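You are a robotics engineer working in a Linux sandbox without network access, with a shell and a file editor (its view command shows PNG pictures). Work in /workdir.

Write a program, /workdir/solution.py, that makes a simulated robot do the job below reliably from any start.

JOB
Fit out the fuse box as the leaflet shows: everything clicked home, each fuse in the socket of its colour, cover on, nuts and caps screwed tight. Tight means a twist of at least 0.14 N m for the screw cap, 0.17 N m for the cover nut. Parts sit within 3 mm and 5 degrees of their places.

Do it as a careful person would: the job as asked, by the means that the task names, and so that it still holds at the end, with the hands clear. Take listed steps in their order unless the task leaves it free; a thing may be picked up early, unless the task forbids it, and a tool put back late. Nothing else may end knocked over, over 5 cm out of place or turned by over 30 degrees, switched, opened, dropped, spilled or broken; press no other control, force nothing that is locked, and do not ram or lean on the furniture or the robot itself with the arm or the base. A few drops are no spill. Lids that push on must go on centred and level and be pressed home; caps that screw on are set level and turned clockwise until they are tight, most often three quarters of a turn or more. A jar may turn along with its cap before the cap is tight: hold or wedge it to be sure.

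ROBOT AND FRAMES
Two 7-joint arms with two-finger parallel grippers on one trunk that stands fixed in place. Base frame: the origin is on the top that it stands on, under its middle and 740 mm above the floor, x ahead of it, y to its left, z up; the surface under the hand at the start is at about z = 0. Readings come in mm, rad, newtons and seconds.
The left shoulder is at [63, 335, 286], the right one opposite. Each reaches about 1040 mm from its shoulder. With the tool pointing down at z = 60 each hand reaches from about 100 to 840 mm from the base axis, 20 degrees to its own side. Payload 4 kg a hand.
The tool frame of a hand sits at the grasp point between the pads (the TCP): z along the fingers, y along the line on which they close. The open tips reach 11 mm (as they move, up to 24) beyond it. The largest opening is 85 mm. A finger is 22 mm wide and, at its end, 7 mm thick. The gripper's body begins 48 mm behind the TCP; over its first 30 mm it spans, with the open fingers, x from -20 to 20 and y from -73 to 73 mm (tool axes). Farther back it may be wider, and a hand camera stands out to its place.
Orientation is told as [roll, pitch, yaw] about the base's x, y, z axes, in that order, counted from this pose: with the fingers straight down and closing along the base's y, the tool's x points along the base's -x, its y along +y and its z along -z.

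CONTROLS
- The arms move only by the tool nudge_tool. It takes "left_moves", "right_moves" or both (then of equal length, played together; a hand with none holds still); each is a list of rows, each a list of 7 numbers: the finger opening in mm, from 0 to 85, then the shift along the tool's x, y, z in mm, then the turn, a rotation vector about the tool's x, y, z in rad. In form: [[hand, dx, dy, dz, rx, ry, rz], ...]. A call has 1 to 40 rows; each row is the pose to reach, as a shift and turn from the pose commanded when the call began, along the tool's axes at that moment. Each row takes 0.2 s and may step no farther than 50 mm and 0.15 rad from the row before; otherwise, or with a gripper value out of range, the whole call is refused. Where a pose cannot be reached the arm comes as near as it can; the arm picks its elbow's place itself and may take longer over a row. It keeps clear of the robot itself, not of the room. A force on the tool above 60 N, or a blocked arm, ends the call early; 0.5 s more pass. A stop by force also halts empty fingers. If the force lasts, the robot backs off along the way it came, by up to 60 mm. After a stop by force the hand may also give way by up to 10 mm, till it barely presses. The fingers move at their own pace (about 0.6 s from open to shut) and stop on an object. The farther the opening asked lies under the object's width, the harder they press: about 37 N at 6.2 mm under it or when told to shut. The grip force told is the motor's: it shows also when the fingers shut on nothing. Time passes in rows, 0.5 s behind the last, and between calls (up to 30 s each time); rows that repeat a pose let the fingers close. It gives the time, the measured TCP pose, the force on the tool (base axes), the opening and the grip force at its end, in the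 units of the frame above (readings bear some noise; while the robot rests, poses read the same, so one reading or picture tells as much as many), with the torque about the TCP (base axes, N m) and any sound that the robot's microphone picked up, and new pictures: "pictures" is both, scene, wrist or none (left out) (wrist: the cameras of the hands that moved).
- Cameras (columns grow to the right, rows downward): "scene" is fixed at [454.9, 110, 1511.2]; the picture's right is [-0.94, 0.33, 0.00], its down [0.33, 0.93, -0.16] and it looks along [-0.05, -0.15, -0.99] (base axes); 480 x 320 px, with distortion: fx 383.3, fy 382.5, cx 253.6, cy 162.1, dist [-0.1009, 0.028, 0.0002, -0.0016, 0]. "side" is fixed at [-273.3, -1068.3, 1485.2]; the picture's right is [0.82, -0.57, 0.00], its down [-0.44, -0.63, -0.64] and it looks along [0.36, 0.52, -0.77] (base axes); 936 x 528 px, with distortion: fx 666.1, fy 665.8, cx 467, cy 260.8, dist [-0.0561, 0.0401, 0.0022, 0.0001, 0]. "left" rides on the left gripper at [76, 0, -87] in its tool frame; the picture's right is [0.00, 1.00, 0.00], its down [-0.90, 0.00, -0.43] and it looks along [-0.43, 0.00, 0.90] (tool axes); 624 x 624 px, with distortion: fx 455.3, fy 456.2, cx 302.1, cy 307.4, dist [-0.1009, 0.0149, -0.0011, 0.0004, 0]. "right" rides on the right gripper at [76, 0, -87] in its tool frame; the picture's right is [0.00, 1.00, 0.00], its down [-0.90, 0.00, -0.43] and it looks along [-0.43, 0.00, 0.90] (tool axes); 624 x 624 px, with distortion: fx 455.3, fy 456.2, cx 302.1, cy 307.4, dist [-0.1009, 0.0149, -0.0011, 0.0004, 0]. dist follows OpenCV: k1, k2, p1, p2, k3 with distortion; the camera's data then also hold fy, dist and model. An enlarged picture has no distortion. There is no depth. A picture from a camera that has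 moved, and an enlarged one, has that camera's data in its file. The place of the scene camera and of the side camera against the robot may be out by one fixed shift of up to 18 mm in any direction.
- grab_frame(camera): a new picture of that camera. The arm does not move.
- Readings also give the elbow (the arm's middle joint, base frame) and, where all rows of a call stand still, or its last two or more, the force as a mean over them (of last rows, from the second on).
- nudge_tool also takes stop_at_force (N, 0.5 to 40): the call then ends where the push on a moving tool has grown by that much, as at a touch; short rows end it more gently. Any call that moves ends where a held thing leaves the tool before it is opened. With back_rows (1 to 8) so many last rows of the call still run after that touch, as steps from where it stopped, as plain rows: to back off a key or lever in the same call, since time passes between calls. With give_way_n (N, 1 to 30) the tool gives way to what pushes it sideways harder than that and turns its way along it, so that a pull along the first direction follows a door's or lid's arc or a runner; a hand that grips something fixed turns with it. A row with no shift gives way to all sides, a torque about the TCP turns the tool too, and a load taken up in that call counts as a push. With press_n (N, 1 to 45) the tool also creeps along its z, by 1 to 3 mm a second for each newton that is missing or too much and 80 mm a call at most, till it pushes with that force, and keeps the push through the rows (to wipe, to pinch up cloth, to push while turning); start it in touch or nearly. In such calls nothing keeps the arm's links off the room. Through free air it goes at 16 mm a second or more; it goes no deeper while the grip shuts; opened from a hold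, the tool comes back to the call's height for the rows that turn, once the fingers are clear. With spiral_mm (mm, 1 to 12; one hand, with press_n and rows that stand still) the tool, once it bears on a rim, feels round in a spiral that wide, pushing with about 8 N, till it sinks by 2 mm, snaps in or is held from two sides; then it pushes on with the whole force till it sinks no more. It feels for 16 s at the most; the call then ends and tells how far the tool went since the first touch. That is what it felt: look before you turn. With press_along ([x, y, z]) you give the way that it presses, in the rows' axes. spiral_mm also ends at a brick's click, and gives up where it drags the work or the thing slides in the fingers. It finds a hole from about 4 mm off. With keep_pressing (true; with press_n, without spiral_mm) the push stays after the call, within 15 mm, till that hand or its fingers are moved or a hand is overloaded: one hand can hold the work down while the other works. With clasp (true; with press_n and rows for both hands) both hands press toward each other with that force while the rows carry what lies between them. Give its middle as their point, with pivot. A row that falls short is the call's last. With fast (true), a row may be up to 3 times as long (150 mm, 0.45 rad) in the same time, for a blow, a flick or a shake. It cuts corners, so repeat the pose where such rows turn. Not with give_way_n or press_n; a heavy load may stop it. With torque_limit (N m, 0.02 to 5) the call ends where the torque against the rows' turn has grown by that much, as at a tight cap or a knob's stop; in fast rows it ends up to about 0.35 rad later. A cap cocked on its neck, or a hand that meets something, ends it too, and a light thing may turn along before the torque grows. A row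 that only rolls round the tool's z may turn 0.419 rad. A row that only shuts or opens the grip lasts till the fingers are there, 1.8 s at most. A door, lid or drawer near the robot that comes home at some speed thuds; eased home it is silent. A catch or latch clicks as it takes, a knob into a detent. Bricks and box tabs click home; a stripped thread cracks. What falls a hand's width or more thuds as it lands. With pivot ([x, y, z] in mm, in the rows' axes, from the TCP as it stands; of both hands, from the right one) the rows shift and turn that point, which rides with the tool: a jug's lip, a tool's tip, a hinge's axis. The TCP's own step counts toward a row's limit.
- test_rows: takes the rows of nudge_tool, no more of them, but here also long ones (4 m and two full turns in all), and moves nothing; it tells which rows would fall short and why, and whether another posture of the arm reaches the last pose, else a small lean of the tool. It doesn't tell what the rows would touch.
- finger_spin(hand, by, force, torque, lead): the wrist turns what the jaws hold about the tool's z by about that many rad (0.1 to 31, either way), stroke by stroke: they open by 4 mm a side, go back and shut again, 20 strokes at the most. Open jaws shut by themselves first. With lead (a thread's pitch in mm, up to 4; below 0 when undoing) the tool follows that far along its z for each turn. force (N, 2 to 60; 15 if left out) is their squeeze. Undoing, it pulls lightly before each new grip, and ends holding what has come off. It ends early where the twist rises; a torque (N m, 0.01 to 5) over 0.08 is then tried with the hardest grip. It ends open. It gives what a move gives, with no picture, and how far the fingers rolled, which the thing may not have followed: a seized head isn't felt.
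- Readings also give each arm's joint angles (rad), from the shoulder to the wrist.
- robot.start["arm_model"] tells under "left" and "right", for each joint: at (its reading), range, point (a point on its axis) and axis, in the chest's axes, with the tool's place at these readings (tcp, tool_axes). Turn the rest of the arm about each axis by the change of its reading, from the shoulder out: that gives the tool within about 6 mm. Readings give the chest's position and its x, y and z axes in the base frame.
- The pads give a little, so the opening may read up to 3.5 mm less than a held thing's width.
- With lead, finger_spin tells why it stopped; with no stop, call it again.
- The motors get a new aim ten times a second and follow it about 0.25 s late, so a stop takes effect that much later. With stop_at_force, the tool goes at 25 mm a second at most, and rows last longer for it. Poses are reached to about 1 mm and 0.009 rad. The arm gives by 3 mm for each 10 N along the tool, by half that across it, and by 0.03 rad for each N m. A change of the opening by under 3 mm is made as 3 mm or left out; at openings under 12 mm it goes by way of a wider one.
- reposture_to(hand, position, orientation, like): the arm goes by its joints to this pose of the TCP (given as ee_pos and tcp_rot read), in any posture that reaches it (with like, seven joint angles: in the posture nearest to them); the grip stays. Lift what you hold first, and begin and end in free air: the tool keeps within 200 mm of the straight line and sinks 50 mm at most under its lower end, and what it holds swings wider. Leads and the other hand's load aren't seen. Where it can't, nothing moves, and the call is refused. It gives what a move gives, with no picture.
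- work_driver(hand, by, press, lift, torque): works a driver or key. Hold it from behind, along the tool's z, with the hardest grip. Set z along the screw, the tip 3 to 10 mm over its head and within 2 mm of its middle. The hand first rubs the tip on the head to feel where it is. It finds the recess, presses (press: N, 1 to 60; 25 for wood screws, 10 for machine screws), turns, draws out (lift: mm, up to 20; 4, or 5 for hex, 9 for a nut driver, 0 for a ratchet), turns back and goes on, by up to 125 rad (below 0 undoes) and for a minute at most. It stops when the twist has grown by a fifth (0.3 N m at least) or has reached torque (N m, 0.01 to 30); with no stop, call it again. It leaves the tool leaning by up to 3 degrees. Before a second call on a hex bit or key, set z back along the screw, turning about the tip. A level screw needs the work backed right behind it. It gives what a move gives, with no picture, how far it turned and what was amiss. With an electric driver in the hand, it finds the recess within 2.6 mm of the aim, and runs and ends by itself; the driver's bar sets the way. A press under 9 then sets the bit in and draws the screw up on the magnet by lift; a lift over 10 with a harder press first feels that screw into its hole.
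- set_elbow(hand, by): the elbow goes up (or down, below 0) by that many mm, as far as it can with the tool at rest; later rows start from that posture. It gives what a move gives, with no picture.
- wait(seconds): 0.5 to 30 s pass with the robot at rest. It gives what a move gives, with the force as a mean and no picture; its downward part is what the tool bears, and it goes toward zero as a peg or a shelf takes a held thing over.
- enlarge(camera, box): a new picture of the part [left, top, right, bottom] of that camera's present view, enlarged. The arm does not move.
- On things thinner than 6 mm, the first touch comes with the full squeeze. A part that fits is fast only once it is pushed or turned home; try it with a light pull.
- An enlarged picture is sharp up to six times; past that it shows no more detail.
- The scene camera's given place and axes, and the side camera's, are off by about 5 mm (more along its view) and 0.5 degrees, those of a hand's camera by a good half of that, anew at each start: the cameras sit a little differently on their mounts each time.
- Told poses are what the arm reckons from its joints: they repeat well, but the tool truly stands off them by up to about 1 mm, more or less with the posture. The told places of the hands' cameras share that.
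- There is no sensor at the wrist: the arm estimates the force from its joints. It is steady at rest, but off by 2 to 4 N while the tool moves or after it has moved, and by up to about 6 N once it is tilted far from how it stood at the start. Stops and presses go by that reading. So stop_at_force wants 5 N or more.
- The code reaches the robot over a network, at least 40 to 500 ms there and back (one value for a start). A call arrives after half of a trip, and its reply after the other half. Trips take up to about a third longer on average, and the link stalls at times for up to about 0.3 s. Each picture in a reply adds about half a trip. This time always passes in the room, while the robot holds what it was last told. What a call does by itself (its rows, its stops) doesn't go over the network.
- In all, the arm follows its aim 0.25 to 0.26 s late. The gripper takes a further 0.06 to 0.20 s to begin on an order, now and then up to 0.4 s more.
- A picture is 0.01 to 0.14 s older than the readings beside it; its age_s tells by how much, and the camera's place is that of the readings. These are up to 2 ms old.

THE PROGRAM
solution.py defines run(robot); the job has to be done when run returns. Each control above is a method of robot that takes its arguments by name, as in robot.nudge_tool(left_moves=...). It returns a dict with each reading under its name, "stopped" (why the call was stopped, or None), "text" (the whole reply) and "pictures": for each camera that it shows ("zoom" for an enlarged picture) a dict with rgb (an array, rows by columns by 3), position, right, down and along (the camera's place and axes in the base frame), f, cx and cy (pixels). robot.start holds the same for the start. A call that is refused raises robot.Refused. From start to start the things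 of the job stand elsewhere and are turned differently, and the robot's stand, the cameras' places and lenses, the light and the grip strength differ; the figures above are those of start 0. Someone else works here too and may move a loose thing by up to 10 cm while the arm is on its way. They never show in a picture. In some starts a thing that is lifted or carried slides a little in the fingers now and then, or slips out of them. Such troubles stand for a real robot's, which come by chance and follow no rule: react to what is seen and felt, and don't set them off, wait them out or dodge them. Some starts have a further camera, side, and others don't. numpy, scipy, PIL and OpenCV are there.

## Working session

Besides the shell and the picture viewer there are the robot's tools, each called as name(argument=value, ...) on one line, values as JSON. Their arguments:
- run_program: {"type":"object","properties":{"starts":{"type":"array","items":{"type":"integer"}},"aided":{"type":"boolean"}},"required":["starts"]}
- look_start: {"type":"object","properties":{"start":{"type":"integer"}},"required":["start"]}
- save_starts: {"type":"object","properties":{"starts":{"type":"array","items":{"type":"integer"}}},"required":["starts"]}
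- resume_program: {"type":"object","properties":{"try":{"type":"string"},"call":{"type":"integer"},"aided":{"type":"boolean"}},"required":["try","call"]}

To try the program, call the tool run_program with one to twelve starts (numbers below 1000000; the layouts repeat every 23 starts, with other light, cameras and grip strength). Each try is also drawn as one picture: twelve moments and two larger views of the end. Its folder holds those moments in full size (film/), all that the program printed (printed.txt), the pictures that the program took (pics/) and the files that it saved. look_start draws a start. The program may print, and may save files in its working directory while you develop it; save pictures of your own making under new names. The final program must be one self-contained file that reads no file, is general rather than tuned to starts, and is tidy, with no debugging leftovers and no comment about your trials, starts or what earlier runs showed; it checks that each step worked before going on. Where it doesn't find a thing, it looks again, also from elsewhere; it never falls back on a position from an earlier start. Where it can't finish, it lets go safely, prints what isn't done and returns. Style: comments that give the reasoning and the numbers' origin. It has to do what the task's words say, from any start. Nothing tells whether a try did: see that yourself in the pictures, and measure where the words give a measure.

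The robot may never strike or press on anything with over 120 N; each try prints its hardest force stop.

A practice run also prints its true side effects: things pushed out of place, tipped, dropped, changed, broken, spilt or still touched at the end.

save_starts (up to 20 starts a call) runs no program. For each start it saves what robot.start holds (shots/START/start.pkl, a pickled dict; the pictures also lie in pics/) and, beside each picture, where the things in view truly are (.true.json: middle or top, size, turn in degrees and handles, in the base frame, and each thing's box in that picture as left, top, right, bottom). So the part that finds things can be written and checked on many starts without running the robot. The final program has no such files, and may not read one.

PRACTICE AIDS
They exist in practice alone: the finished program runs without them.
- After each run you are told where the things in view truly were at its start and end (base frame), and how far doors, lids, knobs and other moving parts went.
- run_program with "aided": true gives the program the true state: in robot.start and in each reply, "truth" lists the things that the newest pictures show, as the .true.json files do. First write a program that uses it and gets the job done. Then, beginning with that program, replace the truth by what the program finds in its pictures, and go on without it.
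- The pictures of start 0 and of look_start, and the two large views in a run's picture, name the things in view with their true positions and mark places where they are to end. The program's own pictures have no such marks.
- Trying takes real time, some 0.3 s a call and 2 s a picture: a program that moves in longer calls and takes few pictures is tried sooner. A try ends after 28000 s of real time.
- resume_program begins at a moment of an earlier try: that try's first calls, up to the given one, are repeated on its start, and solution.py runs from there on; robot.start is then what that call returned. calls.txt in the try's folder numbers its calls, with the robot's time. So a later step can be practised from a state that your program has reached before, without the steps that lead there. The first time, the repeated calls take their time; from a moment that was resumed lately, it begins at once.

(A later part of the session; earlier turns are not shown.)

```bash
cd /workdir; cat src/i_job.py
```

```text
# -------------------------------------------------------------------------------- the job

LOOKING_DOWN = np.diag([1.0, -1.0, -1.0])  # a camera's axes
SURVEY_HEIGHT = 530.0  # from here a picture spans 700 mm and the smallest part 18 pixels
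ATTEMPTS = 12  # picks for one part, counting those that stand it up


class Job(Planner):
    def __init__(self, robot):
        super().__init__([Arm(robot, hand) for hand in HANDS])
        self.robot = robot
        self.lookouts = [lookout for arm in self.arms for lookout in self.lookouts_of(arm)]
        self.socket_colours = None
        self.visiting = None  # the visit under way
        self.last_overview = None  # an arm, its postures, and pictures of the box as last known

    # .................................................................... getting about

    def travel(self, arm, goal):
        if arm is not self.in_use:
            self.park()
            self.in_use = arm
        refused = []
        for _ in range(5):
            route = self.route(arm, goal, refused)
            if route is None:
                if arm.T[2, 3] < 300:  # from higher up there are more ways
                    arm.move(raised(arm.aim, 50))
                continue
            try:
                for q in route:
                    arm.go(q)
                return
            except self.robot.Refused as refusal:
                log("   refused:", refusal)  # dev
                refused.append(q)
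        raise Trouble(f"the {arm.hand} arm finds no clear way")

    def park(self):
        arm = self.in_use
        if arm and np.abs(arm.q - PARKED)[:6].max() > 0.05:
            self.travel(arm, np.r_[PARKED[:6], arm.q[6].clip(-2, 2)])
        self.in_use = None

    def picture(self, arm):
        return arm.picture(np.vstack([MAST, self.other(arm).balls()]))

    def look_from(self, arm, q):
        self.travel(arm, q)
        if arm.opening < WIDEST:
            arm.fingers(WIDEST)
        return self.picture(arm)

    # .................................................................. finding things

    def lookouts_of(self, arm):
        """Poses from which the arm's camera looks straight down, each with a rough posture
        and the cells that the robot doesn't hide from there."""
        for azimuth, radius, roll in itertools.product(circle(12), (170, 330, 500), circle(6)):
            eye = arm.chain.shoulder * [1, 1, 0] + turn(2, azimuth) @ [radius, 0, SURVEY_HEIGHT]
            camera = pose(eye, turn(2, azimuth + roll) @ LOOKING_DOWN)
            T = camera @ inverse(arm.camera_pose)
            postures, awkward = arm.chain.postures(T)
            if len(postures) and awkward.min() < 5:
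                q = postures[awkward.argmin()]
                local = placed(inverse(camera), CELLS)
                shown = (np.abs(local[:, :2]) < 0.58 * local[:, 2:]).all(1)  # the picture less its rim
                balls = np.vstack([self.spheres[arm], *np.hstack(arm.chain.balls(q[None], hand_balls(WIDEST)))])
                shown[shown] = in_sight(eye, CELLS[shown], balls + [0, 0, 0, 4])
                yield arm, T, q, shown

    def tour(self, odds, count):
        """Pictures from on high, each from where the most is to be gained for the time.
        odds tells for each cell how likely the thing sought is there."""
        lookouts = list(self.lookouts)
        while count and lookouts:
            known = [] if self.box is None else self.things()
            odds = odds * (gap(np.c_[CELLS + 3 * UP, 0 * odds][:, None], known, MAST) > 0)
            worth = [odds[shown].sum() / (4 + travel_time(arm.q, q) + HAND_CHANGE * (arm is not self.in_use))
                     for arm, _, q, shown in lookouts]
            arm, T, _, shown = lookouts.pop(np.argmax(worth))
            q = self.posture(arm, T, arm.q)
            if q is None:
                continue
            try:
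                view = self.look_from(arm, q)
            except Trouble:
                continue
            yield view
            count -= 1
            # Bare wood settles a cell.  Anything else that no known thing explains calls for
            # another look, though less so each time.
            index, inside = view.lookup(view.project(CELLS))
            open_ = inside & (view.heed(known and self.things()).hidden_under[index] == 0)
            bare = cv2.erode(view.wood.astype(np.uint8), np.ones((11, 11), np.uint8))[index] > 0
            odds = odds * np.select([open_ & bare, open_, shown], [0.003, 0.7, 0.6], 1)

    def missing(self):
        found = [part.kind for part in self.parts if not part.doubted]
        return [kind for kind in KINDS if found.count(kind) < kind.count]

    def notice(self, view, least=GOOD):
        """Bring the list of loose parts up to date with a picture."""
        loose = [part for part in self.parts if not part.installed]
        for part in loose:
            if not part.doubted and view.shows_bare(part): log("   bare", part.kind, part.centre.round())  # dev
            part.doubted |= view.shows_bare(part)
        # A half-hidden part may have been taken for a smaller one of its colour, so all that
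        # have the colour of a missing kind are matched anew, and the larger match prevails.
        colours = {kind.colour for kind in self.missing()}
        known = [t for t in self.things() if t not in loose or t.kind.colour not in colours]
        kinds = [kind for kind in KINDS if kind.colour in colours]
        for part in find_parts(view.heed(known), kinds, self.on_bench, least):
            self.admit(part)

    def admit(self, part):
        """Add a match to the list of parts.  Of those at one place, the one stays that best
        explains the pictures in which either was seen."""
        rivals = [p for p in self.parts if p.overlaps(part)]
        others = [thing for thing in self.things() if thing not in rivals]
        sure = [p for p in rivals if not p.doubted]
        if any(p.installed for p in rivals):
            return
        if sure:
            views = [view.heed(others) for p in (*sure, part) for view in p.views[-2:]]
            part = best_match(views, [*sure, part], 0)[0] or part
        self.parts = [p for p in self.parts if p not in rivals] + [part]
        if not any(p.kind is part.kind and abs(p.T[2, 2] - part.T[2, 2]) < .3 for p in sure): log("   found", part.kind, part.centre.round(), "up %.1f quality %.2f" % (part.T[2, 2], part.quality), [p.kind.name for p in rivals])  # dev
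        missing = self.missing()
        self.parts = [p for p in self.parts if not p.doubted or p.kind in missing]

    def search(self, enough, count):
        """Look round the bench till enough() holds: first where parts were lost, within the
        100 mm that someone may have moved them, and then outward from the box."""
        odds = np.exp(-(length(CELLS - self.box[:3, 3]) / 550) ** 4)
        for part in self.parts:
            if part.doubted:
                odds = odds + 300 * np.exp(-(length((CELLS - part.centre)[:, :2]) / 120) ** 2)
        for i, view in enumerate(self.tour(odds * self.on_bench(CELLS), 0 if enough() else count)):
            # After a whole round, poorer matches have to do; the close look will sort them out.
            self.notice(view, GOOD if i < 9 else 0.35)
            if enough():
                break

    def overview(self, arm):
        """Two pictures of the whole box: the arm, its postures and the pictures."""
        # The camera leans to either side along the rows of parts, so that it sees between them,
        # and has the box 45 mm off its axis, away from the fingers.
        pairs = [[self.box @ pose(40 * UP, turn(1, lean) @ turn(2, roll) @ LOOKING_DOWN) @ pose((0, 45, -400))
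                  @ inverse(arm.camera_pose) for lean in (-side, side)] for roll in circle(12) for side in (-0.25, 0.25)]
        for pair in sorted(pairs, key=lambda pair: angle_between(pair[0], arm.T)):
            first = self.posture(arm, pair[0], arm.q)
            second = first if first is None else self.posture(arm, pair[1], first)
            if second is not None and travel_time(first, second) < 5:
                with contextlib.suppress(Trouble):
                    return arm, (first, second), [self.look_from(arm, q) for q in (first, second)]
        raise Trouble(f"the {arm.hand} hand gets no view of the box")

    def look_in_box(self, least):
        """Look for lost parts in and round the box, by what has changed since it was last seen."""
        arm, postures, earlier = self.last_overview
        views = [self.look_from(arm, q) for q in postures]
        for view in views:
            self.notice(view)
        for kind in {part.kind for part in self.parts if part.doubted}:
            part = find_fallen(views, earlier, kind, self.things())
            log("   fallen", kind, part and (placed(inverse(self.box), part.centre).round(1), part.T[:3, 2], "quality %.2f" % part.quality))  # dev
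            if part and part.quality > least:
                self.admit(part)

    def calibrate(self, arm):
        """Learn how the camera truly sits on the hand, and where the box is.

        The box lies level on the bench, and has to come out at one place whichever way the
        hand is turned over it.  Returns the pictures."""
        postures = {roll: self.posture(arm, pose(self.box[:3, 3] + 340 * UP, turn(2, roll) @ LOOKING_DOWN)
                                       @ inverse(arm.camera_pose), arm.q) for roll in circle(12)}
        rolls = [roll for roll, q in postures.items() if q is not None and abs(q[6]) < 2.4]
        views, sightings = [], []
        while rolls and len(views) < 3:
            roll = rolls.pop(np.argmin([travel_time(arm.q, postures[roll]) for roll in rolls]))
            try:
                view = self.look_from(arm, postures[roll])
            except Trouble:
                continue
            T, support = fit_edges([view], BOX, self.box, LOOSE * [1, 1, 1, 0.1, 0.1, 0.1], 18)
            log("   box", round(np.degrees(roll)), (T @ inverse(self.box))[:3, :3].round(4)[[2, 0, 1], [1, 2, 0]], T[:3, 3].round(1), "support %.2f" % support)  # dev
            if support > GOOD:
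                views.append(view)
                sightings.append(inverse(view.T) @ T)
                rolls = [other for other in rolls if np.cos(other - roll) < 0.1]  # a quarter turn away
        if len(views) < 2:
            raise Trouble(f"the {arm.hand} hand's camera doesn't make out the box")

        def unpack(x):
            return pose(x[:3], Rotation.from_rotvec(x[3:6]).as_matrix()), self.box @ pose([*x[6:8], 0], turn(2, x[8]))

        def misfit(x):
            mount, box = unpack(x)
            errors = np.array([inverse(box) @ view.told @ mount @ seen for view, seen in zip(views, sightings)])
            # An arm's told pose is good to about 0.5 mm and 2 mrad, its camera's to 4 mm and 6 mrad.
            return np.r_[errors[:, :3, 3].ravel() / 0.5, Rotation.from_matrix(errors[:, :3, :3]).as_rotvec().ravel() / 0.002,
                         x[:3] / 4, x[3:6] / 0.006]

        fit = least_squares(misfit, np.zeros(9), x_scale="jac")
        arm.camera.mount, arm.box = unpack(fit.x)
        log("   mount", fit.x[:3].round(2), (fit.x[3:6] * 1000).round(1), "box", arm.box[:3, 3].round(1), fit.x[8].round(4), "misfit", fit.fun.round(1))  # dev
        return views

    def get_to_know(self):
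        """Find the box, calibrate both cameras on it, read its labels and find the parts."""
        # The arms start side by side, and the one nearer to the middle may block the other.
        waiting = sorted(self.arms, key=lambda arm: -abs(arm.T[1, 3]))
        for self.in_use in waiting * 2:
            with contextlib.suppress(Trouble):
                self.park()
        for view in self.tour(np.exp(-(length(CELLS - [320, 0, 0]) / 200) ** 2), 8):
            box = find_box(view)
            if box is not None:
                break
        else:
            raise Trouble("the fuse box can't be found")
        self.box = pose(box[:3, 3] * [1, 1, 0], turn(2, np.arctan2(box[1, 0], box[0, 0])))
        self.furniture, views = furniture(self.box), []
        for arm in (self.in_use, self.other(self.in_use)):
            views += self.calibrate(arm)
            self.box, self.furniture = arm.box, furniture(arm.box)
        self.socket_colours = read_labels(views, self.box)
        self.last_overview = self.overview(self.in_use)
        for view in views + self.last_overview[2]:
            self.notice(view)
        self.search(lambda: not self.missing(), 16)

    # .................................................................. taking a part

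    def choose(self, kind):
        """A loose part of this kind, the nearest to the box; searched for if there is none."""
        def loose():
            return [p for p in self.parts if p.kind is kind and not p.doubted and not p.installed]

        def none_lost():
            return not any(p.doubted for p in self.parts)

        # A lost part of any kind may be in the way, so it is looked for at once.
        if not none_lost():
            self.look_in_box(GOOD)
        self.search(none_lost, 3)
        if not loose():
            self.look_in_box(0.2)
        self.search(loose, 14)
        if not loose():
            raise Trouble(f"no {kind} is to be found")
        return min(loose(), key=lambda p: length(p.centre - self.box[:3, 3]))

    def look_closely(self, arm, part):
        # The robot's outline is drawn generously, and would blot out a part that stands by its foot.
        views = [view.heed(self.things(but=part)) for view in (*part.views[-3:], arm.picture())]
        seen = find_again(views, part)
        log("   close look", seen and ((seen.centre - part.centre).round(1), "up %.1f quality %.2f" % (seen.T[2, 2], seen.quality), len(views), "" if seen.flat else "FREE"))  # dev
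        if seen is None or seen.quality < 0.35:
            part.doubted = True
            self.notice(self.picture(arm))
            raise Trouble(f"the {part.kind} isn't where it was")
        part.T, part.views, part.flat = seen.T, views, seen.flat

    def come_to(self, part, goal):
        """Plan, and bring the hand to look at the part; again if what it sees upsets the plan."""
        for _ in range(4):
            plan = self.plan(part, goal)
            if plan is None:
                part.doubted = True  # it or its neighbours may have been misjudged
                raise Trouble(f"the {part.kind} can't be gripped where it is")
            pick, place, final = plan
            arm, self.visiting = pick.arm, pick
            log("  plan", arm.hand, "final" if final else place.at[:3, 3].round(), "lean %.0f %.0f" % tuple(np.degrees(np.arccos(-v.T[2, 2].clip(-1, 1))) for v in (pick, place)), "opening", pick.opening, "cost %.1f %.1f" % (pick.cost, place.cost))  # dev
            self.travel(arm, pick.q_free)
            if len(pick.free) > 1 or arm.opening < WIDEST:
                arm.move(pick.free[0], WIDEST)
            self.look_closely(arm, part)
            poses = np.array([T for T in part.kind.equivalents(part.T) if angle_between(T, pick.at) < 0.2])
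            pick = len(poses) and self.visit(arm, part, pick.grip, poses, arm.q, TAKE)
            if pick and length((pick.free[0] - arm.T)[:3, 3]) < 25:
                return pick, place, final
        raise Trouble(f"the {part.kind} looks different from each side")

    def take(self, part, pick):
        arm, grip = pick.arm, pick.grip
        # A last look with the tips 8 mm short of the part, in case it has just been moved.
        depth = tip_reach(grip.width) - placed(inverse(grip.T), part.shape.skin)[:, 2].min() + 8
        arm.move(pick.T @ pose((0, 0, -depth)), pick.opening)
        view = arm.picture().heed(self.things(but=part))
        part.T, support = fit_edges([view], part.shape, pick.at, ON_BENCH * [0.1, 0.1, 1, 1, 1, 0.1], 12)
        purity = colour_match(view.heed([]), part.shape, part.T)[1]
        log("   last look", (part.T - pick.at)[:3, 3].round(1), "%.3f" % angle_between(part.T, pick.at), "support %.2f colour %.2f" % (support, purity))  # dev
        if purity < 0.1 or length((part.T - pick.at)[:3, 3]) > 4:
            part.doubted = True
            raise Trouble(f"the {part.kind} has been moved")
        T = part.T @ grip.T
        if arm.move(T, step=15, touch=8) and length((arm.T - T)[:3, 3]) > 1.5:
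            part.doubted = True
            raise Trouble(f"the fingers met something on their way to the {part.kind}")
        arm.held = inverse(grip.T)
        arm.grasp(part, grip.width)
        part.views, part.flat = [], True
        for way in pick.laden:
            arm.move(way)

    # .................................................................. leaving a part

    def withdraw(self, place, T):
        """Open the fingers and take the hand back from the pose T along its own axis."""
        arm = place.arm
        if arm.part:
            arm.release(place.opening)
        arm.move(T @ pose((0, 0, -BACK)))
        for way in place.free[1:]:
            arm.move(way)

    def put_down(self, place):
        arm, part = place.arm, place.arm.part
        self.travel(arm, place.q_laden)
        for way in place.laden[-2::-1]:
            arm.move(way)
        arm.move(raised(place.T, 8))
        # It may have slid in the fingers, so the bench is felt for.
        arm.move(raised(place.T, -6), step=3, touch=6)
        part.T = place.at
        self.withdraw(place, arm.T)

    def line_up(self, arm):
        """Measure the held part and the box in one picture, so that the arm's and the camera's
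        errors drop out of the difference.  Corrects arm.held and returns the box's pose."""
        part, view, axes = arm.part, self.picture(arm), arm.T[:3, :3]
        expected = arm.T @ arm.held

        def fit(slide, depth, swing):
            T, support = fit_edges([view], part.shape, raised(expected, -slide),
                                   np.array([1.5, 1, depth, 0.001, swing, 0.005]), 12, axes)
            return support - swing, T

        # Between the pads a part can slide down and swing about y.  One picture is weak on both,
        # so it has to fit clearly better swung, and to have slid by over 1.5 mm.
        support, part.T = max((fit(slide, 2, swing) for slide in range(-4, 13, 4) for swing in (0.001, 0.12)),
                              key=lambda match: match[0])
        log("   held", (axes.T @ (part.centre - placed(expected, part.shape.centre))).round(2), (axes.T @ Rotation.from_matrix(part.T[:3, :3] @ expected[:3, :3].T).as_rotvec() * 57.3).round(1), "support %.2f" % support)  # dev
        if abs((part.T - expected)[2, 3]) < 1.5 and angle_between(part.T, expected) < 0.06:
            support, part.T = fit(0, 0.02, 0.001)
            log("   tight", (axes.T @ (part.centre - placed(expected, part.shape.centre))).round(2), "support %.2f" % support)  # dev
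        arm.held = inverse(arm.T) @ part.T
        if part.kind is COVER_KIND:  # it hides the box
            return arm.box
        box, support = fit_edges([view.heed(self.parts)], BOX, arm.box, np.array([2, 2, 2, 0.001, 0.001, 0.003]), 10)
        log("   box", (inverse(arm.box) @ box)[:3, 3].round(2), "support %.2f" % support)  # dev
        return box if support > 0.3 else arm.box

    def put_in(self, place):
        """Bring the held part to its place in the box and press or screw it home."""
        arm, part = place.arm, place.arm.part
        kind, goal = part.kind, inverse(self.box) @ place.at
        self.travel(arm, place.q_laden)
        for _ in range(3):
            arm.move(raised(arm.box @ goal @ inverse(arm.held), kind.hover - kind.seat))
            home = self.line_up(arm) @ goal @ inverse(arm.held)
            if self.press_home(arm, kind, home):
                break
        else:
            raise Trouble(f"the {kind} doesn't go in")
        if kind.pitch and not SKIP_SCREWING:
            self.screw_tight(arm, part, home)
        part.T, part.installed = arm.box @ goal, True
        self.withdraw(place, arm.T)
        overview = self.overview(arm)
        views = [view.heed(self.things(but=part)) for view in overview[2]]
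        T, support = fit_edges(views, part.shape, part.T, LEVEL * [0.3, 0.3, 1, 1, 1, 1], 6)
        log("   check", (inverse(part.T) @ T)[:3, 3].round(1), "%.3f support %.2f" % (angle_between(T, part.T), support), ["%.2f" % colour_match(v, part.shape, T)[1] for v in views])  # dev
        self.last_overview = overview

    def press_home(self, arm, kind, home):
        """Lower the held part and push it in; tells whether it went.  A screw part only has to
        enter.  home is the tool's pose with the part seated."""
        def foot():
            return kind.seat + arm.T[2, 3] - home[2, 3]

        arm.heard = []
        # The arm strays by up to 1 mm on its way down, which is made up for just over the rim.
        for height, step in ((kind.entered + 7, 6), (kind.seat - 4, 3)):
            arm.move(raised(home, foot() - kind.seat) @ inverse(arm.T) @ arm.aim)
            if arm.move(raised(arm.aim, height - foot()), step=step, touch=6):
                break
        log("   touch %.1f" % foot(), (arm.T - home)[:2, 3].round(1), "grip", arm.held_width)  # dev
        if foot() > kind.entered:
            arm.press(kind.push, spiral_mm=3)
            log("   spiral %.1f" % foot(), (arm.T - home)[:2, 3].round(1), (arm.stopped or "")[30:70])  # dev
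        for force in (kind.push, kind.push + 10) if kind.clicks else (kind.push,):
            if foot() < kind.entered and "snap" not in arm.heard:
                arm.press(force)
                log("   pressed %.1f" % foot(), (arm.T - home)[:2, 3].round(1), arm.force, set(arm.heard))  # dev
        if "snap" in arm.heard or foot() < kind.entered and not kind.clicks:
            return True
        # Take it out again, gently: if it resists, it is fast although no click was heard.
        arm.move(raised(arm.T, 0.5))
        return arm.move(raised(arm.aim, 12), step=3, touch=10) and foot() < kind.entered + 2

    def screw_tight(self, arm, part, home):
        kind, rolled = part.kind, 0
        # The thread is used up after so many rad; two more turns allow for finding its start.
        enough = 2 * np.pi * ((kind.entered - kind.seat) / kind.pitch + 2)
        while rolled < enough:
            angle, tight = arm.spin(min(30, enough - rolled + 0.1), kind.torque, kind.pitch)
            rolled += abs(angle)
            log("   rolled %.1f, tool %.1f over home" % (rolled, arm.T[2, 3] - home[2, 3]))  # dev
            if tight:
                return
            if arm.stopped or abs(angle) < 0.1:
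                break
        part.doubted = True
        raise Trouble(f"the {kind} doesn't tighten ({arm.stopped})")

    # ....................................................................... the steps

    def recover(self):
        """After trouble: leave a held part on the bench, and get the hand up into free air."""
        arm = self.in_use
        if arm is None:
            return
        if arm.part is None and arm.opening == 0:
            arm.fingers(min(arm.width + 10, WIDEST))
        # With a part it goes straight up, without one back the way it came; failing that, the other way.
        for up in (arm.part is not None, arm.part is None):
            if arm.T[2, 3] < 130:
                with contextlib.suppress(Trouble):
                    arm.move(raised(arm.T, 90) if up else arm.T @ pose((0, 0, -90)))
        if arm.part:
            part, grip = arm.part, Grip(inverse(arm.held), arm.held_width, False)
            for rest, (spot, _) in itertools.product(part.kind.rests, self.free_spots(part, part.centre)):
                place = self.visit(arm, part, grip, pose(spot, turn(2, circle(24))) @ rest, arm.q, LEAVE)
                if place:
                    self.shunned.append((arm, place.q))
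                    return self.put_down(place)
            raise Trouble(f"there is no room to put the {part.kind} down")

    def fit(self, kind, goal):
        """Get a part of this kind home at the goal pose; tells whether that worked."""
        self.shunned = []
        for _ in range(ATTEMPTS):
            part = self.visiting = None
            try:
                if self.in_use and self.in_use.part:
                    self.recover()
                part = self.choose(kind)
                pick, place, final = self.come_to(part, goal)
                self.take(part, pick)
                self.visiting = place
                if final:
                    self.put_in(place)
                else:
                    self.put_down(place)
            except (Trouble, self.robot.Refused) as trouble:
                print(f"{kind}: {trouble}")
                try:
                    self.recover()
                except (Trouble, self.robot.Refused) as more:
                    print(f"{kind}: {more}")
            if part and part.installed:
                return True
            if self.visiting:  # so as not to go round in circles
                self.shunned.append((self.visiting.arm, self.visiting.q))
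        return False

    def steps(self):
        """The leaflet's steps in their order: kinds of part with their places in the box."""
        places = ([(GROMMET_KIND, at) for at in GROMMET_AT]
                  + [(EARTH_BAR, (POCKET_X, RAIL_Y)), (NEUTRAL_BAR, (-POCKET_X, RAIL_Y))]
                  + [(kind, ((i - 1.5) * SLOT_PITCH, RAIL_Y)) for i, kind in enumerate(MODULES)]
                  + [(FUSES[colour], at) for colour, at in zip(self.socket_colours, SOCKET_AT)]
                  + [(COVER_KIND, (0, 0))]
                  + [(NUT_KIND, at) for at in STUD_AT] + [(CAP_KIND, at) for at in SOCKET_AT])
        return [(kind, self.box @ pose((*at, kind.seat))) for kind, at in places]


def run(robot):
    job = Job(robot)
    try:
        job.get_to_know()
        steps = job.steps()
        while steps and job.fit(*steps[0]):
            steps.pop(0)
        if steps:
            print("Not done:", ", ".join(kind.name for kind, _ in steps))
        job.park()
    except (Trouble, robot.Refused) as trouble:
        print("Not done:", trouble)
```

```bash
cd /workdir/runs; for s in 7 22 16; do echo "=== $s"; grep -v "   found\|   box\|   held\|   tight\|   touch\|last look" 023_start$s/log.txt | cut -c1-190 | head -70; done; ls 023_start16 023_start3
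```

```text
=== 7
  14   28.9    mount [ 0.43 -0.51 -0.07] [-5.8  3.9 -0.1] box [374.9 -35.    0. ] 0.0012 misfit [ 0.   0.   0.1 -0.  -0.  -0.1 -0.9  0.5  0.  -0.2 -0.7 -0.   0.1 -0.1 -0.  -1.   0.7 -0. ]
  24   58.0    mount [ 0.7   1.27 -1.06] [-1.8  0.1  0. ] box [374.9 -34.9   0. ] -0.0019 misfit [-0.  -0.  -0.   0.   0.  -0.  -0.  -0.   0.   0.1 -0.1 -0.1 -0.2 -0.4  0.1 -0.2 -0.  -0.   0
  39  148.0 STEP grommet real 412
  39  148.0 SURVEY 20 missing [] colours (1, 0, 2, 3) least q 0.58
  39  148.0   plan right final lean 0 0 opening 41.0 cost 7.0 12.9
  42  163.7    close look (array([-2.3, -0.1, -0. ]), 'up 1.0 quality 0.75', 4, '')
  49  178.4 DROP grommet [-17.  59. 143.]
  50  179.7 PRINT grommet: dropped on purpose
  57  197.5    fallen grommet (array([-60.5,  -9. ,  29.8]), array([0.8 , 0.13, 0.59]), 'quality 0.76')
  57  197.5 PRINT grommet: the grommet can't be gripped where it is
  61  234.5    fallen grommet (array([-60.3,  -8.9,  29.8]), array([0.79, 0.11, 0.6 ]), 'quality 0.82')
  61  234.5 PRINT grommet: the grommet can't be gripped where it is
  65  242.6    fallen grommet (array([-60.5,  -9. ,  29.6]), array([0.8 , 0.12, 0.59]), 'quality 0.77')
  65  242.6 PRINT grommet: the grommet can't be gripped where it is
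  69  281.6    fallen grommet (array([-60.4,  -8.8,  29.8]), array([0.77, 0.14, 0.62]), 'quality 0.77')
  69  281.6 PRINT grommet: the grommet can't be gripped where it is
  73  349.6    fallen grommet (array([-60.8,  -8.8,  29.5]), array([0.78, 0.12, 0.61]), 'quality 0.77')
  73  349.6 PRINT grommet: the grommet can't be gripped where it is
  77  388.4    fallen grommet (array([-60.6,  -8.9,  29.9]), array([0.78, 0.12, 0.61]), 'quality 0.73')
  77  388.4 PRINT grommet: the grommet can't be gripped where it is
  81  426.7    fallen grommet (array([-60.6,  -8.9,  29.7]), array([0.76, 0.08, 0.65]), 'quality 0.79')
  81  426.7 PRINT grommet: the grommet can't be gripped where it is
  85  464.9    fallen grommet (array([-59.7,  -9.1,  29.9]), array([0.77, 0.11, 0.62]), 'quality 0.74')
  85  464.9 PRINT grommet: the grommet can't be gripped where it is
  86  464.9 PRINT Traceback (most recent call last):
  File "solution.py", line 2080, in run
    try: _run(Recorder(robot) if type(robot).__name__ not in ('Fake', 'Replay') else robot)
         ~~~~^^^^^^^^^^^^^^^^^^^^^^^^^^^^^^^^^^^^^^^^^^^^^^^^^^^^^^^^^^^^^^^^^^^^^^^^^^^^^^
  File "solution.py", line 2013, in run
    while steps and job.fit(*steps[0]):
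                    ~~~~~~~^^^^^^^^^^^
  File "solution.py", line 2060, in _fit2
    ok = _fit(job, kind, goal)
  File "solution.py", line 1977, in fit
    part = self.choose(kind)
  File "solution.py", line 1773, in choose
    self.look_in_box(GOOD)
    ~~~~~~~~~~~~~~~~^^^^^^
  File "solution.py", line 1689, in look_in_box
    views = [self.look_from(arm, q) for q in postures]
             ~~~~~~~~~~~~~~^^^^^^^^
  File "solution.py", line 1576, in look_from
    self.travel(arm, q)
    ~~~~~~~~~~~^^^^^^^^
  File "solution.py", line 1559, in travel
    arm.go(q)
    ~~~~~~^^^
  File "solution.py", line 1157, in go
    self._reposture(q)
    ~~~~~~~~~~~~~~~^^^
  File "solution.py", line 1162, in _reposture
    reply = self.robot.reposture_to(hand=self.hand, position=T[:3, 3].tolist(),
                                    orientation=angles.tolist(), like=q.tolist())
  File "solution.py", line 2042, in call
    if _tm.time() - _S['t0'] > LIMIT: raise RuntimeError('time limit')
                                      ^^^^^^^^^^^^^^^^^^^^^^^^^^^^^^^^
RuntimeError: time limit

  86  464.9 PRINT END sim 465 real 3085 
=== 22
  15   37.6    mount [ 1.06 -1.31  3.47] [-2.4  4.8 -0.1] box [374.8 164.4   0. ] 0.0009 misfit [ 0.8 -0.1 -0.9 -0.4 -0.3  0.2 -0.3  0.4  0.8 -0.4 -0.4  0.  -1.  -0.  -0.2 -0.5 -0.2  0.2  0.
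  25   69.9    mount [ 2.59  0.89 -0.09] [ 0.7  2.6 -0. ] box [374.1 165.5   0. ] 0.0023 misfit [ 0.2 -0.2  0.1 -0.4  0.1  0.3  0.2  0.1 -0.4 -1.  -0.  -0.1 -0.9  0.3  0.  -0.9  0.9  0.1  0.
  61  388.4 STEP grommet real 1971
  61  388.4 SURVEY 20 missing [] colours (1, 0, 2, 3) least q 0.64
  61  388.4   plan right final lean 0 0 opening 41.0 cost 8.3 13.7
  63  415.8    close look (array([ 2.6, -0.7, -0. ]), 'up 1.0 quality 0.70', 4, '')
  76  461.1    pressed 16.3 [-0.6 -0.1] [ -8.  -11.3  30. ] {'None', 'snap'}
  83  533.2    check [-0.8 -0.3 -0.5] 0.000 support 0.68 ['1.00', '1.00']
  83  533.2 STEP grommet real 2484
  83  533.2   plan right final lean 0 0 opening 41.0 cost 5.2 4.0
  85  540.7    close look (array([ 0.7, -0.6,  0.1]), 'up 1.0 quality 0.71', 4, '')
  98  575.5    pressed 17.2 [ 0.1 -0.3] [ -5.6 -10.9  30.5] {'None', 'snap'}
 105  587.9    check [-0.8  0.3 -0.2] 0.000 support 0.75 ['0.99', '1.00']
 105  587.9 STEP grommet real 2567
 105  587.9   plan left final lean 0 0 opening 41.0 cost 4.8 16.6
 111  605.2    close look (array([-0.2,  0.3, -0. ]), 'up 1.0 quality 0.72', 4, '')
 124  641.9    pressed 16.4 [-0.5  0. ] [-6.9  4.  30.4] {'None', 'snap'}
 131  654.0    check [ 0.2 -0.6  0.1] 0.000 support 0.68 ['0.99', '0.97']
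 131  654.0 STEP earth bar real 2658
 131  654.0   plan right [ 87. 120.   7.] lean 15 15 opening 80.0 cost 4.9 28.1
 136  696.0    close look (array([ 0.3, -0.3,  0. ]), 'up -0.0 quality 0.95', 2, '')
 138  713.6 PRINT earth bar: the earth bar has been moved
 147  735.0    fallen earth bar (array([ -45.9, -235.5,    7.7]), array([-0.66, -0.75,  0.04]), 'quality 0.84')
 147  735.0   plan right [ 480. -500.    0.] lean 28 60 opening 80.0 cost 8.7 34.4
 148  735.0 PRINT Traceback (most recent call last):
  File "solution.py", line 2080, in run
    try: _run(Recorder(robot) if type(robot).__name__ not in ('Fake', 'Replay') else robot)
         ~~~~^^^^^^^^^^^^^^^^^^^^^^^^^^^^^^^^^^^^^^^^^^^^^^^^^^^^^^^^^^^^^^^^^^^^^^^^^^^^^^
  File "solution.py", line 2013, in run
    while steps and job.fit(*steps[0]):
                    ~~~~~~~^^^^^^^^^^^
  File "solution.py", line 2060, in _fit2
    ok = _fit(job, kind, goal)
  File "solution.py", line 1978, in fit
    pick, place, final = self.come_to(part, goal)
                         ~~~~~~~~~~~~^^^^^^^^^^^^
  File "solution.py", line 1803, in come_to
    self.travel(arm, pick.q_free)
    ~~~~~~~~~~~^^^^^^^^^^^^^^^^^^
  File "solution.py", line 1548, in travel
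    self.park()
    ~~~~~~~~~^^
  File "solution.py", line 1569, in park
    self.travel(arm, np.r_[PARKED[:6], arm.q[6].clip(-2, 2)])
    ~~~~~~~~~~~^^^^^^^^^^^^^^^^^^^^^^^^^^^^^^^^^^^^^^^^^^^^^^
  File "solution.py", line 1559, in travel
    arm.go(q)
    ~~~~~~^^^
  File "solution.py", line 1157, in go
    self._reposture(q)
    ~~~~~~~~~~~~~~~^^^
  File "solution.py", line 1162, in _reposture
    reply = self.robot.reposture_to(hand=self.hand, position=T[:3, 3].tolist(),
                                    orientation=angles.tolist(), like=q.tolist())
  File "solution.py", line 2042, in call
    if _tm.time() - _S['t0'] > LIMIT: raise RuntimeError('time limit')
                                      ^^^^^^^^^^^^^^^^^^^^^^^^^^^^^^^^
RuntimeError: time limit

 148  735.0 PRINT END sim 735 real 3003 
=== 16
  18   39.5    mount [ 0.3  -0.8  -0.38] [ 1.3  1.8 -0. ] box [325.3 215.3   0. ] 0.0005 misfit [ 0.2 -0.2 -0.1  0.1  0.4 -0.2 -0.3 -0.2  0.3 -0.1 -0.   0.1  0.  -0.2 -0.1  0.2 -0.  -0.   0.
  26   64.6    mount [-2.64  4.11  2.08] [-0.6 -0.3 -0. ] box [323.3 214.3   0. ] -0.012 misfit [-0.1 -0.1  1.2  0.1  0.1 -1.1 -0.5  0.7  0.1 -0.8 -0.5 -0.1 -0.7  1.   0.5 -0.1 -0.  -0. ]
  48  171.8 STEP grommet real 472
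  48  171.8 SURVEY 20 missing [] colours (1, 0, 2, 3) least q 0.57
  48  171.8   plan left [560. 540.   0.] lean 15 15 opening 41.0 cost 4.9 26.3
  51  180.8    close look (array([ 1.8, -0.4, -0. ]), 'up 1.0 quality 0.82', 4, '')
  57  195.9    !! reposture_to stopped (left hand): the held thing left the tool; the commanded pose is now the measured one thud
  57  195.9 PRINT grommet: the grommet slipped out of the fingers
  65  213.3    fallen grommet None
  74  250.4   plan left [  0. 700.   0.] lean 45 45 opening 41.0 cost 14.3 32.7
  77  260.3    close look (array([-0.5,  0.7, -0. ]), 'up 1.0 quality 0.72', 3, '')
023_start16:
calls.txt
film
film.png
layout.pkl
log.txt
pics
printed.txt
record.pkl
solution.py

023_start3:
layout.pkl
log.txt
pics
printed.txt
record.pkl
solution.py
```

```bash
cd /workdir/runs; for s in 3 4 13 14 15 ; do echo "=== $s"; grep -v "   found\|   box\|   held\|   tight\|   touch\|last look\|mount\|^  File\|^    \S\|^     \s*[~^]\|^$\|pressed\|^Runtime" 023_start$s/log.txt | cut -c1-150 | head -50; done
```

```text
=== 3
  37  149.4 STEP grommet real 461
  37  149.4 SURVEY 20 missing [] colours (1, 0, 2, 3) least q 0.61
  37  149.4   plan right final lean 0 0 opening 41.0 cost 4.4 13.9
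  41  167.2    close look (array([-0.2,  0.5,  0. ]), 'up 1.0 quality 0.74', 4, '')
  48  181.8 DROP grommet [-57.  16. 164.]
  49  182.8    !! nudge_tool None thud
  49  182.8 PRINT grommet: dropped on purpose
  55  198.3    fallen grommet (array([-60.2, -19.7,  27.6]), array([-0.62,  0.79,  0.01]), 'quality 0.59')
  55  198.3 PRINT grommet: the grommet can't be gripped where it is
  59  240.9    fallen grommet (array([-60. , -19.8,  28.1]), array([-0.57,  0.82,  0.01]), 'quality 0.57')
  59  240.9 PRINT grommet: the grommet can't be gripped where it is
  63  280.3    fallen grommet (array([-60.2, -19.8,  28.4]), array([-0.61,  0.79, -0.01]), 'quality 0.56')
  63  280.3 PRINT grommet: the grommet can't be gripped where it is
=== 4
  40  151.5 STEP grommet real 441
  40  151.5 SURVEY 20 missing [] colours (1, 0, 2, 3) least q 0.51
  40  151.5   plan left [100. 660.   0.] lean 30 30 opening 41.0 cost 15.7 23.3
  44  169.6    close look (array([ 0.1, -0.9,  0. ]), 'up 1.0 quality 0.74', 2, '')
  55  188.8   plan left [640. 500.   0.] lean 30 30 opening 41.0 cost 15.5 26.5
  58  194.1    close look (array([ 0.1, -0.4,  0.1]), 'up 1.0 quality 0.74', 2, '')
  70  216.2   plan left final lean 0 0 opening 41.0 cost 2.4 14.7
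  73  220.5    close look (array([ 0.6, -0.4,  0. ]), 'up 1.0 quality 0.58', 1, '')
  75  222.9 PRINT grommet: the grommet has been moved
  84  244.9    fallen grommet None
  87  257.3   plan left final lean 0 0 opening 41.0 cost 3.2 16.4
  89  262.4    close look (array([-0.6, -0.8, -0. ]), 'up 1.0 quality 0.60', 3, '')
  96  278.6 DROP grommet [  0.  10. 143.]
  97  279.9    !! nudge_tool None thud
  97  279.9 PRINT grommet: dropped on purpose
 103  295.7    fallen grommet (array([-0.1,  9.7, 35.9]), array([0.02, 0.21, 0.98]), 'quality 0.49')
 110  338.1   plan left final lean 0 0 opening 41.0 cost 27.9 19.9
 112  360.7    close look (array([ 0.3,  0.4, -0. ]), 'up 1.0 quality 0.61', 2, '')
 133  428.1    check [ 0.1 -0.1 -0.1] 0.000 support 0.55 ['1.00', '1.00']
 133  428.1 STEP grommet real 1886
 137  439.6    fallen grommet None
 143  486.9   plan left final lean 0 0 opening 41.0 cost 6.2 6.3
 145  495.9    close look (array([-1. , -0.5,  0. ]), 'up 1.0 quality 0.59', 1, '')
 152  512.2 DROP grommet [-44. -47. 161.]
 153  513.5    !! nudge_tool None thud
 153  513.5 PRINT grommet: dropped on purpose
 158  524.6    fallen grommet (array([ 22.4, -79.1,  30. ]), array([0.03, 0.83, 0.56]), 'quality 0.47')
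 168  610.7    fallen grommet (array([ 22.9, -79.1,  29.5]), array([-0.04,  0.81,  0.58]), 'quality 0.55')
 168  610.7 PRINT grommet: the grommet can't be gripped where it is
 172  651.1    fallen grommet (array([ 22.9, -79.2,  30.2]), array([-0.04,  0.76,  0.65]), 'quality 0.57')
 178  701.4 PRINT grommet: the grommet can't be gripped where it is
 182  716.8    fallen grommet (array([ 23.2, -79.2,  30. ]), array([-0.03,  0.74,  0.67]), 'quality 0.46')
 183  716.8 PRINT Traceback (most recent call last):
                                    orientation=angles.tolist(), like=q.tolist())
 183  716.8 PRINT END sim 717 real 3038 
=== 13
  42  179.1 STEP grommet real 573
  42  179.1 SURVEY 20 missing [] colours (1, 0, 2, 3) least q 0.55
  42  179.1   plan right final lean 0 0 opening 41.0 cost 4.2 14.3
  44  199.1    close look (array([3.2, 0.4, 0.1]), 'up 1.0 quality 0.77', 4, '')
  51  217.9 DROP grommet [-38.  54. 147.]
  52  219.3 PRINT grommet: dropped on purpose
  59  238.8    fallen grommet (array([-92.1,   2.1,  27.7]), array([-0.3 ,  0.95, -0.01]), 'quality 0.81')
  59  238.8 PRINT grommet: the grommet can't be gripped where it is
  63  246.9    fallen grommet (array([-92.1,   2.5,  28.6]), array([-0.29,  0.96, -0.02]), 'quality 0.80')
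  63  246.9   plan left [  69. -126.   12.] lean 22 0 opening 42.0 cost 30.8 42.6
=== 14
  53  209.1 STEP grommet real 623
  53  209.1 SURVEY 20 missing [] colours (1, 0, 2, 3) least q 0.51
  53  209.1   plan left final lean 0 0 opening 41.0 cost 2.8 13.8
  55  218.2    close look (array([-0.5, -0.1,  0.1]), 'up 1.0 quality 0.64', 4, '')
  68  250.5    !! nudge_tool stopped in row 5 (left hand): it sank and bears again, or is held from two sides; the commanded pose is now the measured 
  68  250.5    spiral 16.6 [-1.   0.6] it sank and bears again, or is held from
  75  263.3    check [-0.1 -0.5 -0.6] 0.000 support 0.75 ['1.00', '1.00']
  75  263.3 STEP grommet real 1586
  75  263.3   plan left final lean 0 0 opening 41.0 cost 2.6 3.0
  77  273.9    close look (array([-0.6,  0.4, -0. ]), 'up 1.0 quality 0.67', 4, '')
  97  339.4    check [-0.5 -0.5  0.3] 0.000 support 0.70 ['1.00', '0.99']
  97  339.4 STEP grommet real 1713
  97  339.4   plan right [120. 120.   0.] lean 15 15 opening 41.0 cost 9.4 18.0
 102  359.0    close look (array([-0.2,  1.9,  0. ]), 'up 1.0 quality 0.89', 2, '')
 112  398.5   plan right final lean 0 0 opening 41.0 cost 2.3 16.4
 115  411.6    close look (array([-1.1,  0.7,  0. ]), 'up 1.0 quality 0.76', 1, '')
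 137  461.4    check [-0.2  0.2  1.9] 0.000 support 0.77 ['0.99', '0.96']
 137  461.4 STEP earth bar real 1880
 137  461.4   plan right [ 200. -760.    0.] lean 45 45 opening 80.0 cost 14.4 26.8
 140  496.7    close look (array([0.3, 0.8, 0. ]), 'up 0.0 quality 0.79', 2, '')
 152  532.0   plan right final lean 0 0 opening 30.0 cost 7.9 15.4
 158  547.0    close look (array([ 0.5, -0.7,  0. ]), 'up 1.0 quality 0.75', 1, '')
 171  635.5    !! nudge_tool stopped in row 5 (right hand): it sank and bears again, or is held from two sides; the commanded pose is now the measured
 171  635.5    spiral 16.6 [1.8 0.1]  it sank and bears again, or is held fro
 178  647.9    check [ 0.2 -0.2  0.7] 0.005 support 0.79 ['0.58', '0.27']
 178  647.9 STEP neutral bar real 2479
 178  647.9   plan right [ 193. -772.    7.] lean 15 15 opening 80.0 cost 5.7 28.7
 180  682.2    close look (array([0. , 1.2, 0. ]), 'up -0.0 quality 0.81', 2, '')
 190  706.2   plan right [  40. -760.    0.] lean 30 60 opening 80.0 cost 10.7 24.7
 193  719.1    close look (array([ 0.7,  0.9, -0.1]), 'up -0.0 quality 0.82', 1, '')
 205  745.9   plan right final lean 0 0 opening 30.0 cost 7.3 12.5
 208  753.7    close look (array([-0.3, -0.6, -0. ]), 'up 1.0 quality 0.85', 1, '')
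 229  800.7    check [-2.1 -0.8  3.1] 0.001 support 0.81 ['0.11', '0.68']
 229  800.7 STEP main switch real 2711
 229  800.7   plan right [ 222. -800.   18.] lean 0 0 opening 61.0 cost 2.9 29.9
 231  834.2    close look (array([-0.1, -0.4, -0. ]), 'up 0.0 quality 0.75', 2, '')
 233  865.8 PRINT main switch: the main switch has been moved
 240  880.1    fallen main switch None
 242  914.0 PRINT Traceback (most recent call last):
 242  914.0 PRINT END sim 914 real 3010 
=== 15
  42  157.7 STEP grommet real 468
  42  157.7 SURVEY 20 missing [] colours (1, 0, 2, 3) least q 0.52
  42  157.7   plan left final lean 0 0 opening 41.0 cost 3.1 15.3
  44  164.0    close look (array([ 0.3,  0.2, -0. ]), 'up 1.0 quality 0.70', 4, '')
  64  199.6    check [-0.7 -0.  -0.1] 0.000 support 0.72 ['1.00', '1.00']
  64  199.6 STEP grommet real 538
  64  199.6   plan left [120. 660.   0.] lean 15 15 opening 41.0 cost 7.3 11.2
  66  203.8    close look (array([ 0.4,  0.1, -0. ]), 'up 1.0 quality 0.85', 4, '')
  76  224.6   plan left [640. 520.   0.] lean 15 15 opening 41.0 cost 8.6 14.0
  79  230.6    close look (array([-0.6,  1.1, -0. ]), 'up 1.0 quality 0.86', 2, '')
  89  249.2   plan left final lean 0 0 opening 41.0 cost 2.1 3.8
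  92  252.9    close look (array([ 0.4, -0. , -0. ]), 'up 1.0 quality 0.69', 1, '')
 113  285.9    check [-0.3  0.3  0.4] 0.000 support 0.76 ['1.00', '1.00']
 113  285.9 STEP grommet real 666
 113  285.9   plan left final lean 0 0 opening 41.0 cost 5.4 17.4
 115  291.9    close look (array([-0.8, -0.3, -0. ]), 'up 1.0 quality 0.76', 1, '')
 135  333.3    check [-0.9  0.2 -0.1] 0.000 support 0.76 ['0.95', '1.00']
 135  333.3 STEP earth bar real 1598
 135  333.3   plan right [ 80. 120.   0.] lean 45 45 opening 80.0 cost 14.5 25.6
 142  370.5    close look (array([-1.4,  0.5, -0. ]), 'up 0.0 quality 0.80', 2, '')
 148  398.1    refused: it found no way there; nothing moved
 150  403.4    refused: it found no way there; nothing moved
 158  431.8   plan right final lean 0 0 opening 30.0 cost 7.7 11.1
 161  440.7    close look (array([-0.4,  0.7,  0. ]), 'up 1.0 quality 0.89', 1, '')
 181  487.3    check [-0.3 -0.5  1.5] 0.000 support 0.80 ['0.66', '0.33']
 181  487.3 STEP neutral bar real 1804
 181  487.3   plan left [640. 600.   0.] lean 60 30 opening 80.0 cost 18.9 30.0
 188  539.2    close look (array([ 0.1, -1.2, -0.1]), 'up 0.0 quality 0.88', 4, '')
 200  596.8   plan left final lean 0 0 opening 30.0 cost 6.0 17.0
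 203  601.6    close look (array([ 0.1,  0.1, -0. ]), 'up 1.0 quality 0.95', 1, '')
 216  632.1    !! nudge_tool stopped in row 5 (left hand): it sank and bears again, or is held from two sides; the commanded pose is now the measured 
 216  632.1    spiral 18.0 [-0.3 -0.3] it sank and bears again, or is held from
 224  649.9    check [-0.6  0.2 -0.2] 0.004 support 0.67 ['0.72', '0.12']
 224  649.9 STEP main switch real 2568
 224  649.9   plan right [ 402. -500.   18.] lean 45 45 opening 61.0 cost 10.9 37.7
 230  694.6    close look (array([ 0.9,  0.1, -0. ]), 'up 0.0 quality 0.75', 2, '')
 241  744.4   plan right [ 540. -500.    0.] lean 30 60 opening 61.0 cost 8.1 24.2
 244  754.1    close look (array([-0.2, -1. , -0.1]), 'up -0.0 quality 0.75', 1, '')
 256  799.2   plan right final lean 0 0 opening 61.0 cost 7.1 5.5
 262  819.5    close look (array([ 1.3, -1. , -0.1]), 'up 1.0 quality 0.80', 1, '')
 264  832.4 PRINT Traceback (most recent call last):
 264  832.4 PRINT END sim 832 real 3006 
```

```bash
cd /workdir/runs; for s in 17 18 19 21 ; do echo "=== $s"; grep  "STEP\|SURVEY\|PRINT\|!!\|check\|fallen\|refused\|spiral\|FREE" 023_start$s/log.txt | cut -c1-150 | head -50; done; tail -5 023_start16/calls.txt; cat 023_start16/printed.txt 023_start3/printed.txt | tail
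```

```text
=== 17
  23   53.5    refused: it found no way there; nothing moved
  44  155.6 STEP grommet real 437
  44  155.6 SURVEY 20 missing [] colours (1, 0, 2, 3) least q 0.60
  69  200.8    check [0.  0.  0.4] 0.000 support 0.61 ['1.00', '1.00']
  69  200.8 STEP grommet real 517
 121  288.3    check [-0.1  0.   1.2] 0.000 support 0.66 ['0.99', '1.00']
 121  288.3 STEP grommet real 655
 143  335.2    check [-0.1  0.   0.8] 0.000 support 0.62 ['1.00', '1.00']
 143  335.2 STEP earth bar real 1579
 163  428.1 PRINT earth bar: the earth bar has been moved
 169  442.7    fallen earth bar None
 193  534.5    check [-0.4 -0.   0.5] 0.001 support 0.69 ['0.56', '0.20']
 193  534.5 STEP neutral bar real 1906
 228  702.0    !! nudge_tool stopped in row 5 (right hand): it sank and bears again, or is held from two sides; the commanded pose is now the measured
 228  702.0    spiral 16.4 [-1.3  0.4]  it sank and bears again, or is held fro
 235  712.7    check [1.5 0.7 2.8] 0.001 support 0.66 ['0.40', '0.65']
 235  712.7 STEP main switch real 2497
 285  906.4    check [-0.6 -0.2 -0.5] 0.002 support 0.79 ['0.96', '0.96']
 285  906.4 STEP earth-leakage breaker real 2819
 286  906.4 PRINT Traceback (most recent call last):
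 286  906.4 PRINT END sim 906 real 3058 
=== 18
  38  155.7 STEP grommet real 484
  38  155.7 SURVEY 20 missing [] colours (1, 0, 2, 3) least q 0.50
  44  178.7 PRINT grommet: the grommet has been moved
 104  298.4    check [ 0.4 -0.5  0.6] 0.000 support 0.65 ['1.00', '1.00']
 104  298.4 STEP grommet real 1561
 126  352.1    check [ 0.2 -0.8 -0.1] 0.000 support 0.66 ['1.00', '1.00']
 126  352.1 STEP grommet real 1644
 151  440.4    check [-0.3  0.1  0. ] 0.000 support 0.66 ['0.99', '0.99']
 151  440.4 STEP earth bar real 1783
 185  563.8    !! nudge_tool stopped in row 5 (right hand): it sank and bears again, or is held from two sides; the commanded pose is now the measured
 185  563.8    spiral 18.5 [-0.1 -1.1]  it sank and bears again, or is held fro
 192  576.4    check [-0.7  0.   0.2] 0.009 support 0.71 ['0.71', '0.28']
 192  576.4 STEP neutral bar real 2454
 224  704.0    !! nudge_tool stopped in row 5 (right hand): it sank and bears again, or is held from two sides; the commanded pose is now the measured
 224  704.0    spiral 15.3 [-1.2  0.3]  it sank and bears again, or is held fro
 231  715.9    check [-0.9 -0.1 -0.2] 0.017 support 0.65 ['0.36', '0.71']
 231  715.9 STEP main switch real 2645
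 272  879.5    check [-1.4 -0.5 -1.2] 0.004 support 0.76 ['0.98', '0.97']
 272  879.5 STEP earth-leakage breaker real 2931
 273  879.5 PRINT Traceback (most recent call last):
 273  879.5 PRINT END sim 880 real 3082 
=== 19
  42  150.7 STEP grommet real 401
  42  150.7 SURVEY 20 missing [] colours (1, 0, 2, 3) least q 0.70
  57  184.9    !! nudge_tool stopped in row 5 (right hand): it sank and bears again, or is held from two sides; the commanded pose is now the measured
  57  184.9    spiral 16.9 [ 0.3 -0.3]  it sank and bears again, or is held fro
  64  196.6    check [-1.4 -1.1  0.9] 0.000 support 0.74 ['0.99', '1.00']
  64  196.6 STEP grommet real 475
  86  239.7    check [-1.1 -0.9  1.3] 0.000 support 0.74 ['0.99', '0.99']
  86  239.7 STEP grommet real 539
 121  307.3    check [-0.1 -0.5  0.3] 0.000 support 0.78 ['0.99', '1.00']
 121  307.3 STEP earth bar real 628
 169  466.2    !! nudge_tool stopped in row 5 (right hand): it sank and bears again, or is held from two sides; the commanded pose is now the measured
 169  466.2    spiral 13.5 [-2.6 -0.1]  it sank and bears again, or is held fro
 176  479.3    check [-0.2 -0.2  0.1] 0.010 support 0.86 ['0.54', '0.74']
 176  479.3 STEP neutral bar real 1926
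 208  652.8    !! nudge_tool stopped in row 5 (right hand): it sank and bears again, or is held from two sides; the commanded pose is now the measured
 208  652.8    spiral 17.8 [ 0.2 -0.6]  it sank and bears again, or is held fro
 215  665.0    check [ 0.5 -0.3  1. ] 0.000 support 0.72 ['0.73', '0.53']
 215  665.0 STEP main switch real 2541
 217  700.0    close look (array([0.1, 0.2, 0.8]), 'up 0.0 quality 0.67', 2, 'FREE')
 219  732.1    close look (array([ 1.1, -2.9, -0.5]), 'up 0.0 quality 0.72', 3, 'FREE')
 220  732.1 PRINT Traceback (most recent call last):
 220  732.1 PRINT END sim 732 real 3031 
=== 21
  38  149.1 STEP grommet real 454
  38  149.1 SURVEY 20 missing [] colours (1, 0, 2, 3) least q 0.56
  62  199.9    check [ 0.2  0.1 -0.2] 0.000 support 0.69 ['1.00', '1.00']
  62  199.9 STEP grommet real 526
  84  243.7    check [0.2 0.2 0.6] 0.000 support 0.77 ['1.00', '1.00']
  84  243.7 STEP grommet real 588
  99  283.8    !! nudge_tool stopped in row 5 (right hand): it sank and bears again, or is held from two sides; the commanded pose is now the measured
  99  283.8    spiral 16.5 [-0.4 -0.4]  it sank and bears again, or is held fro
 106  300.6    check [-0.2  0.  -0.5] 0.000 support 0.73 ['0.99', '1.00']
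 106  300.6 STEP earth bar real 1514
 139  469.5    refused: it found no way there; nothing moved
 158  529.5    !! nudge_tool stopped in row 5 (left hand): it sank and bears again, or is held from two sides; the commanded pose is now the measured 
 158  529.5    spiral 17.5 [-0.9  0.5] it sank and bears again, or is held from
 165  542.4    check [-0.8 -0.1 -0.2] 0.015 support 0.64 ['-0.11', '0.60']
 165  542.4 STEP neutral bar real 2016
84 276.4 s nudge_tool
85 278.3 s nudge_tool
86 279.5 s nudge_tool
87 284.9 s nudge_tool
88 294.3 s nudge_tool
```

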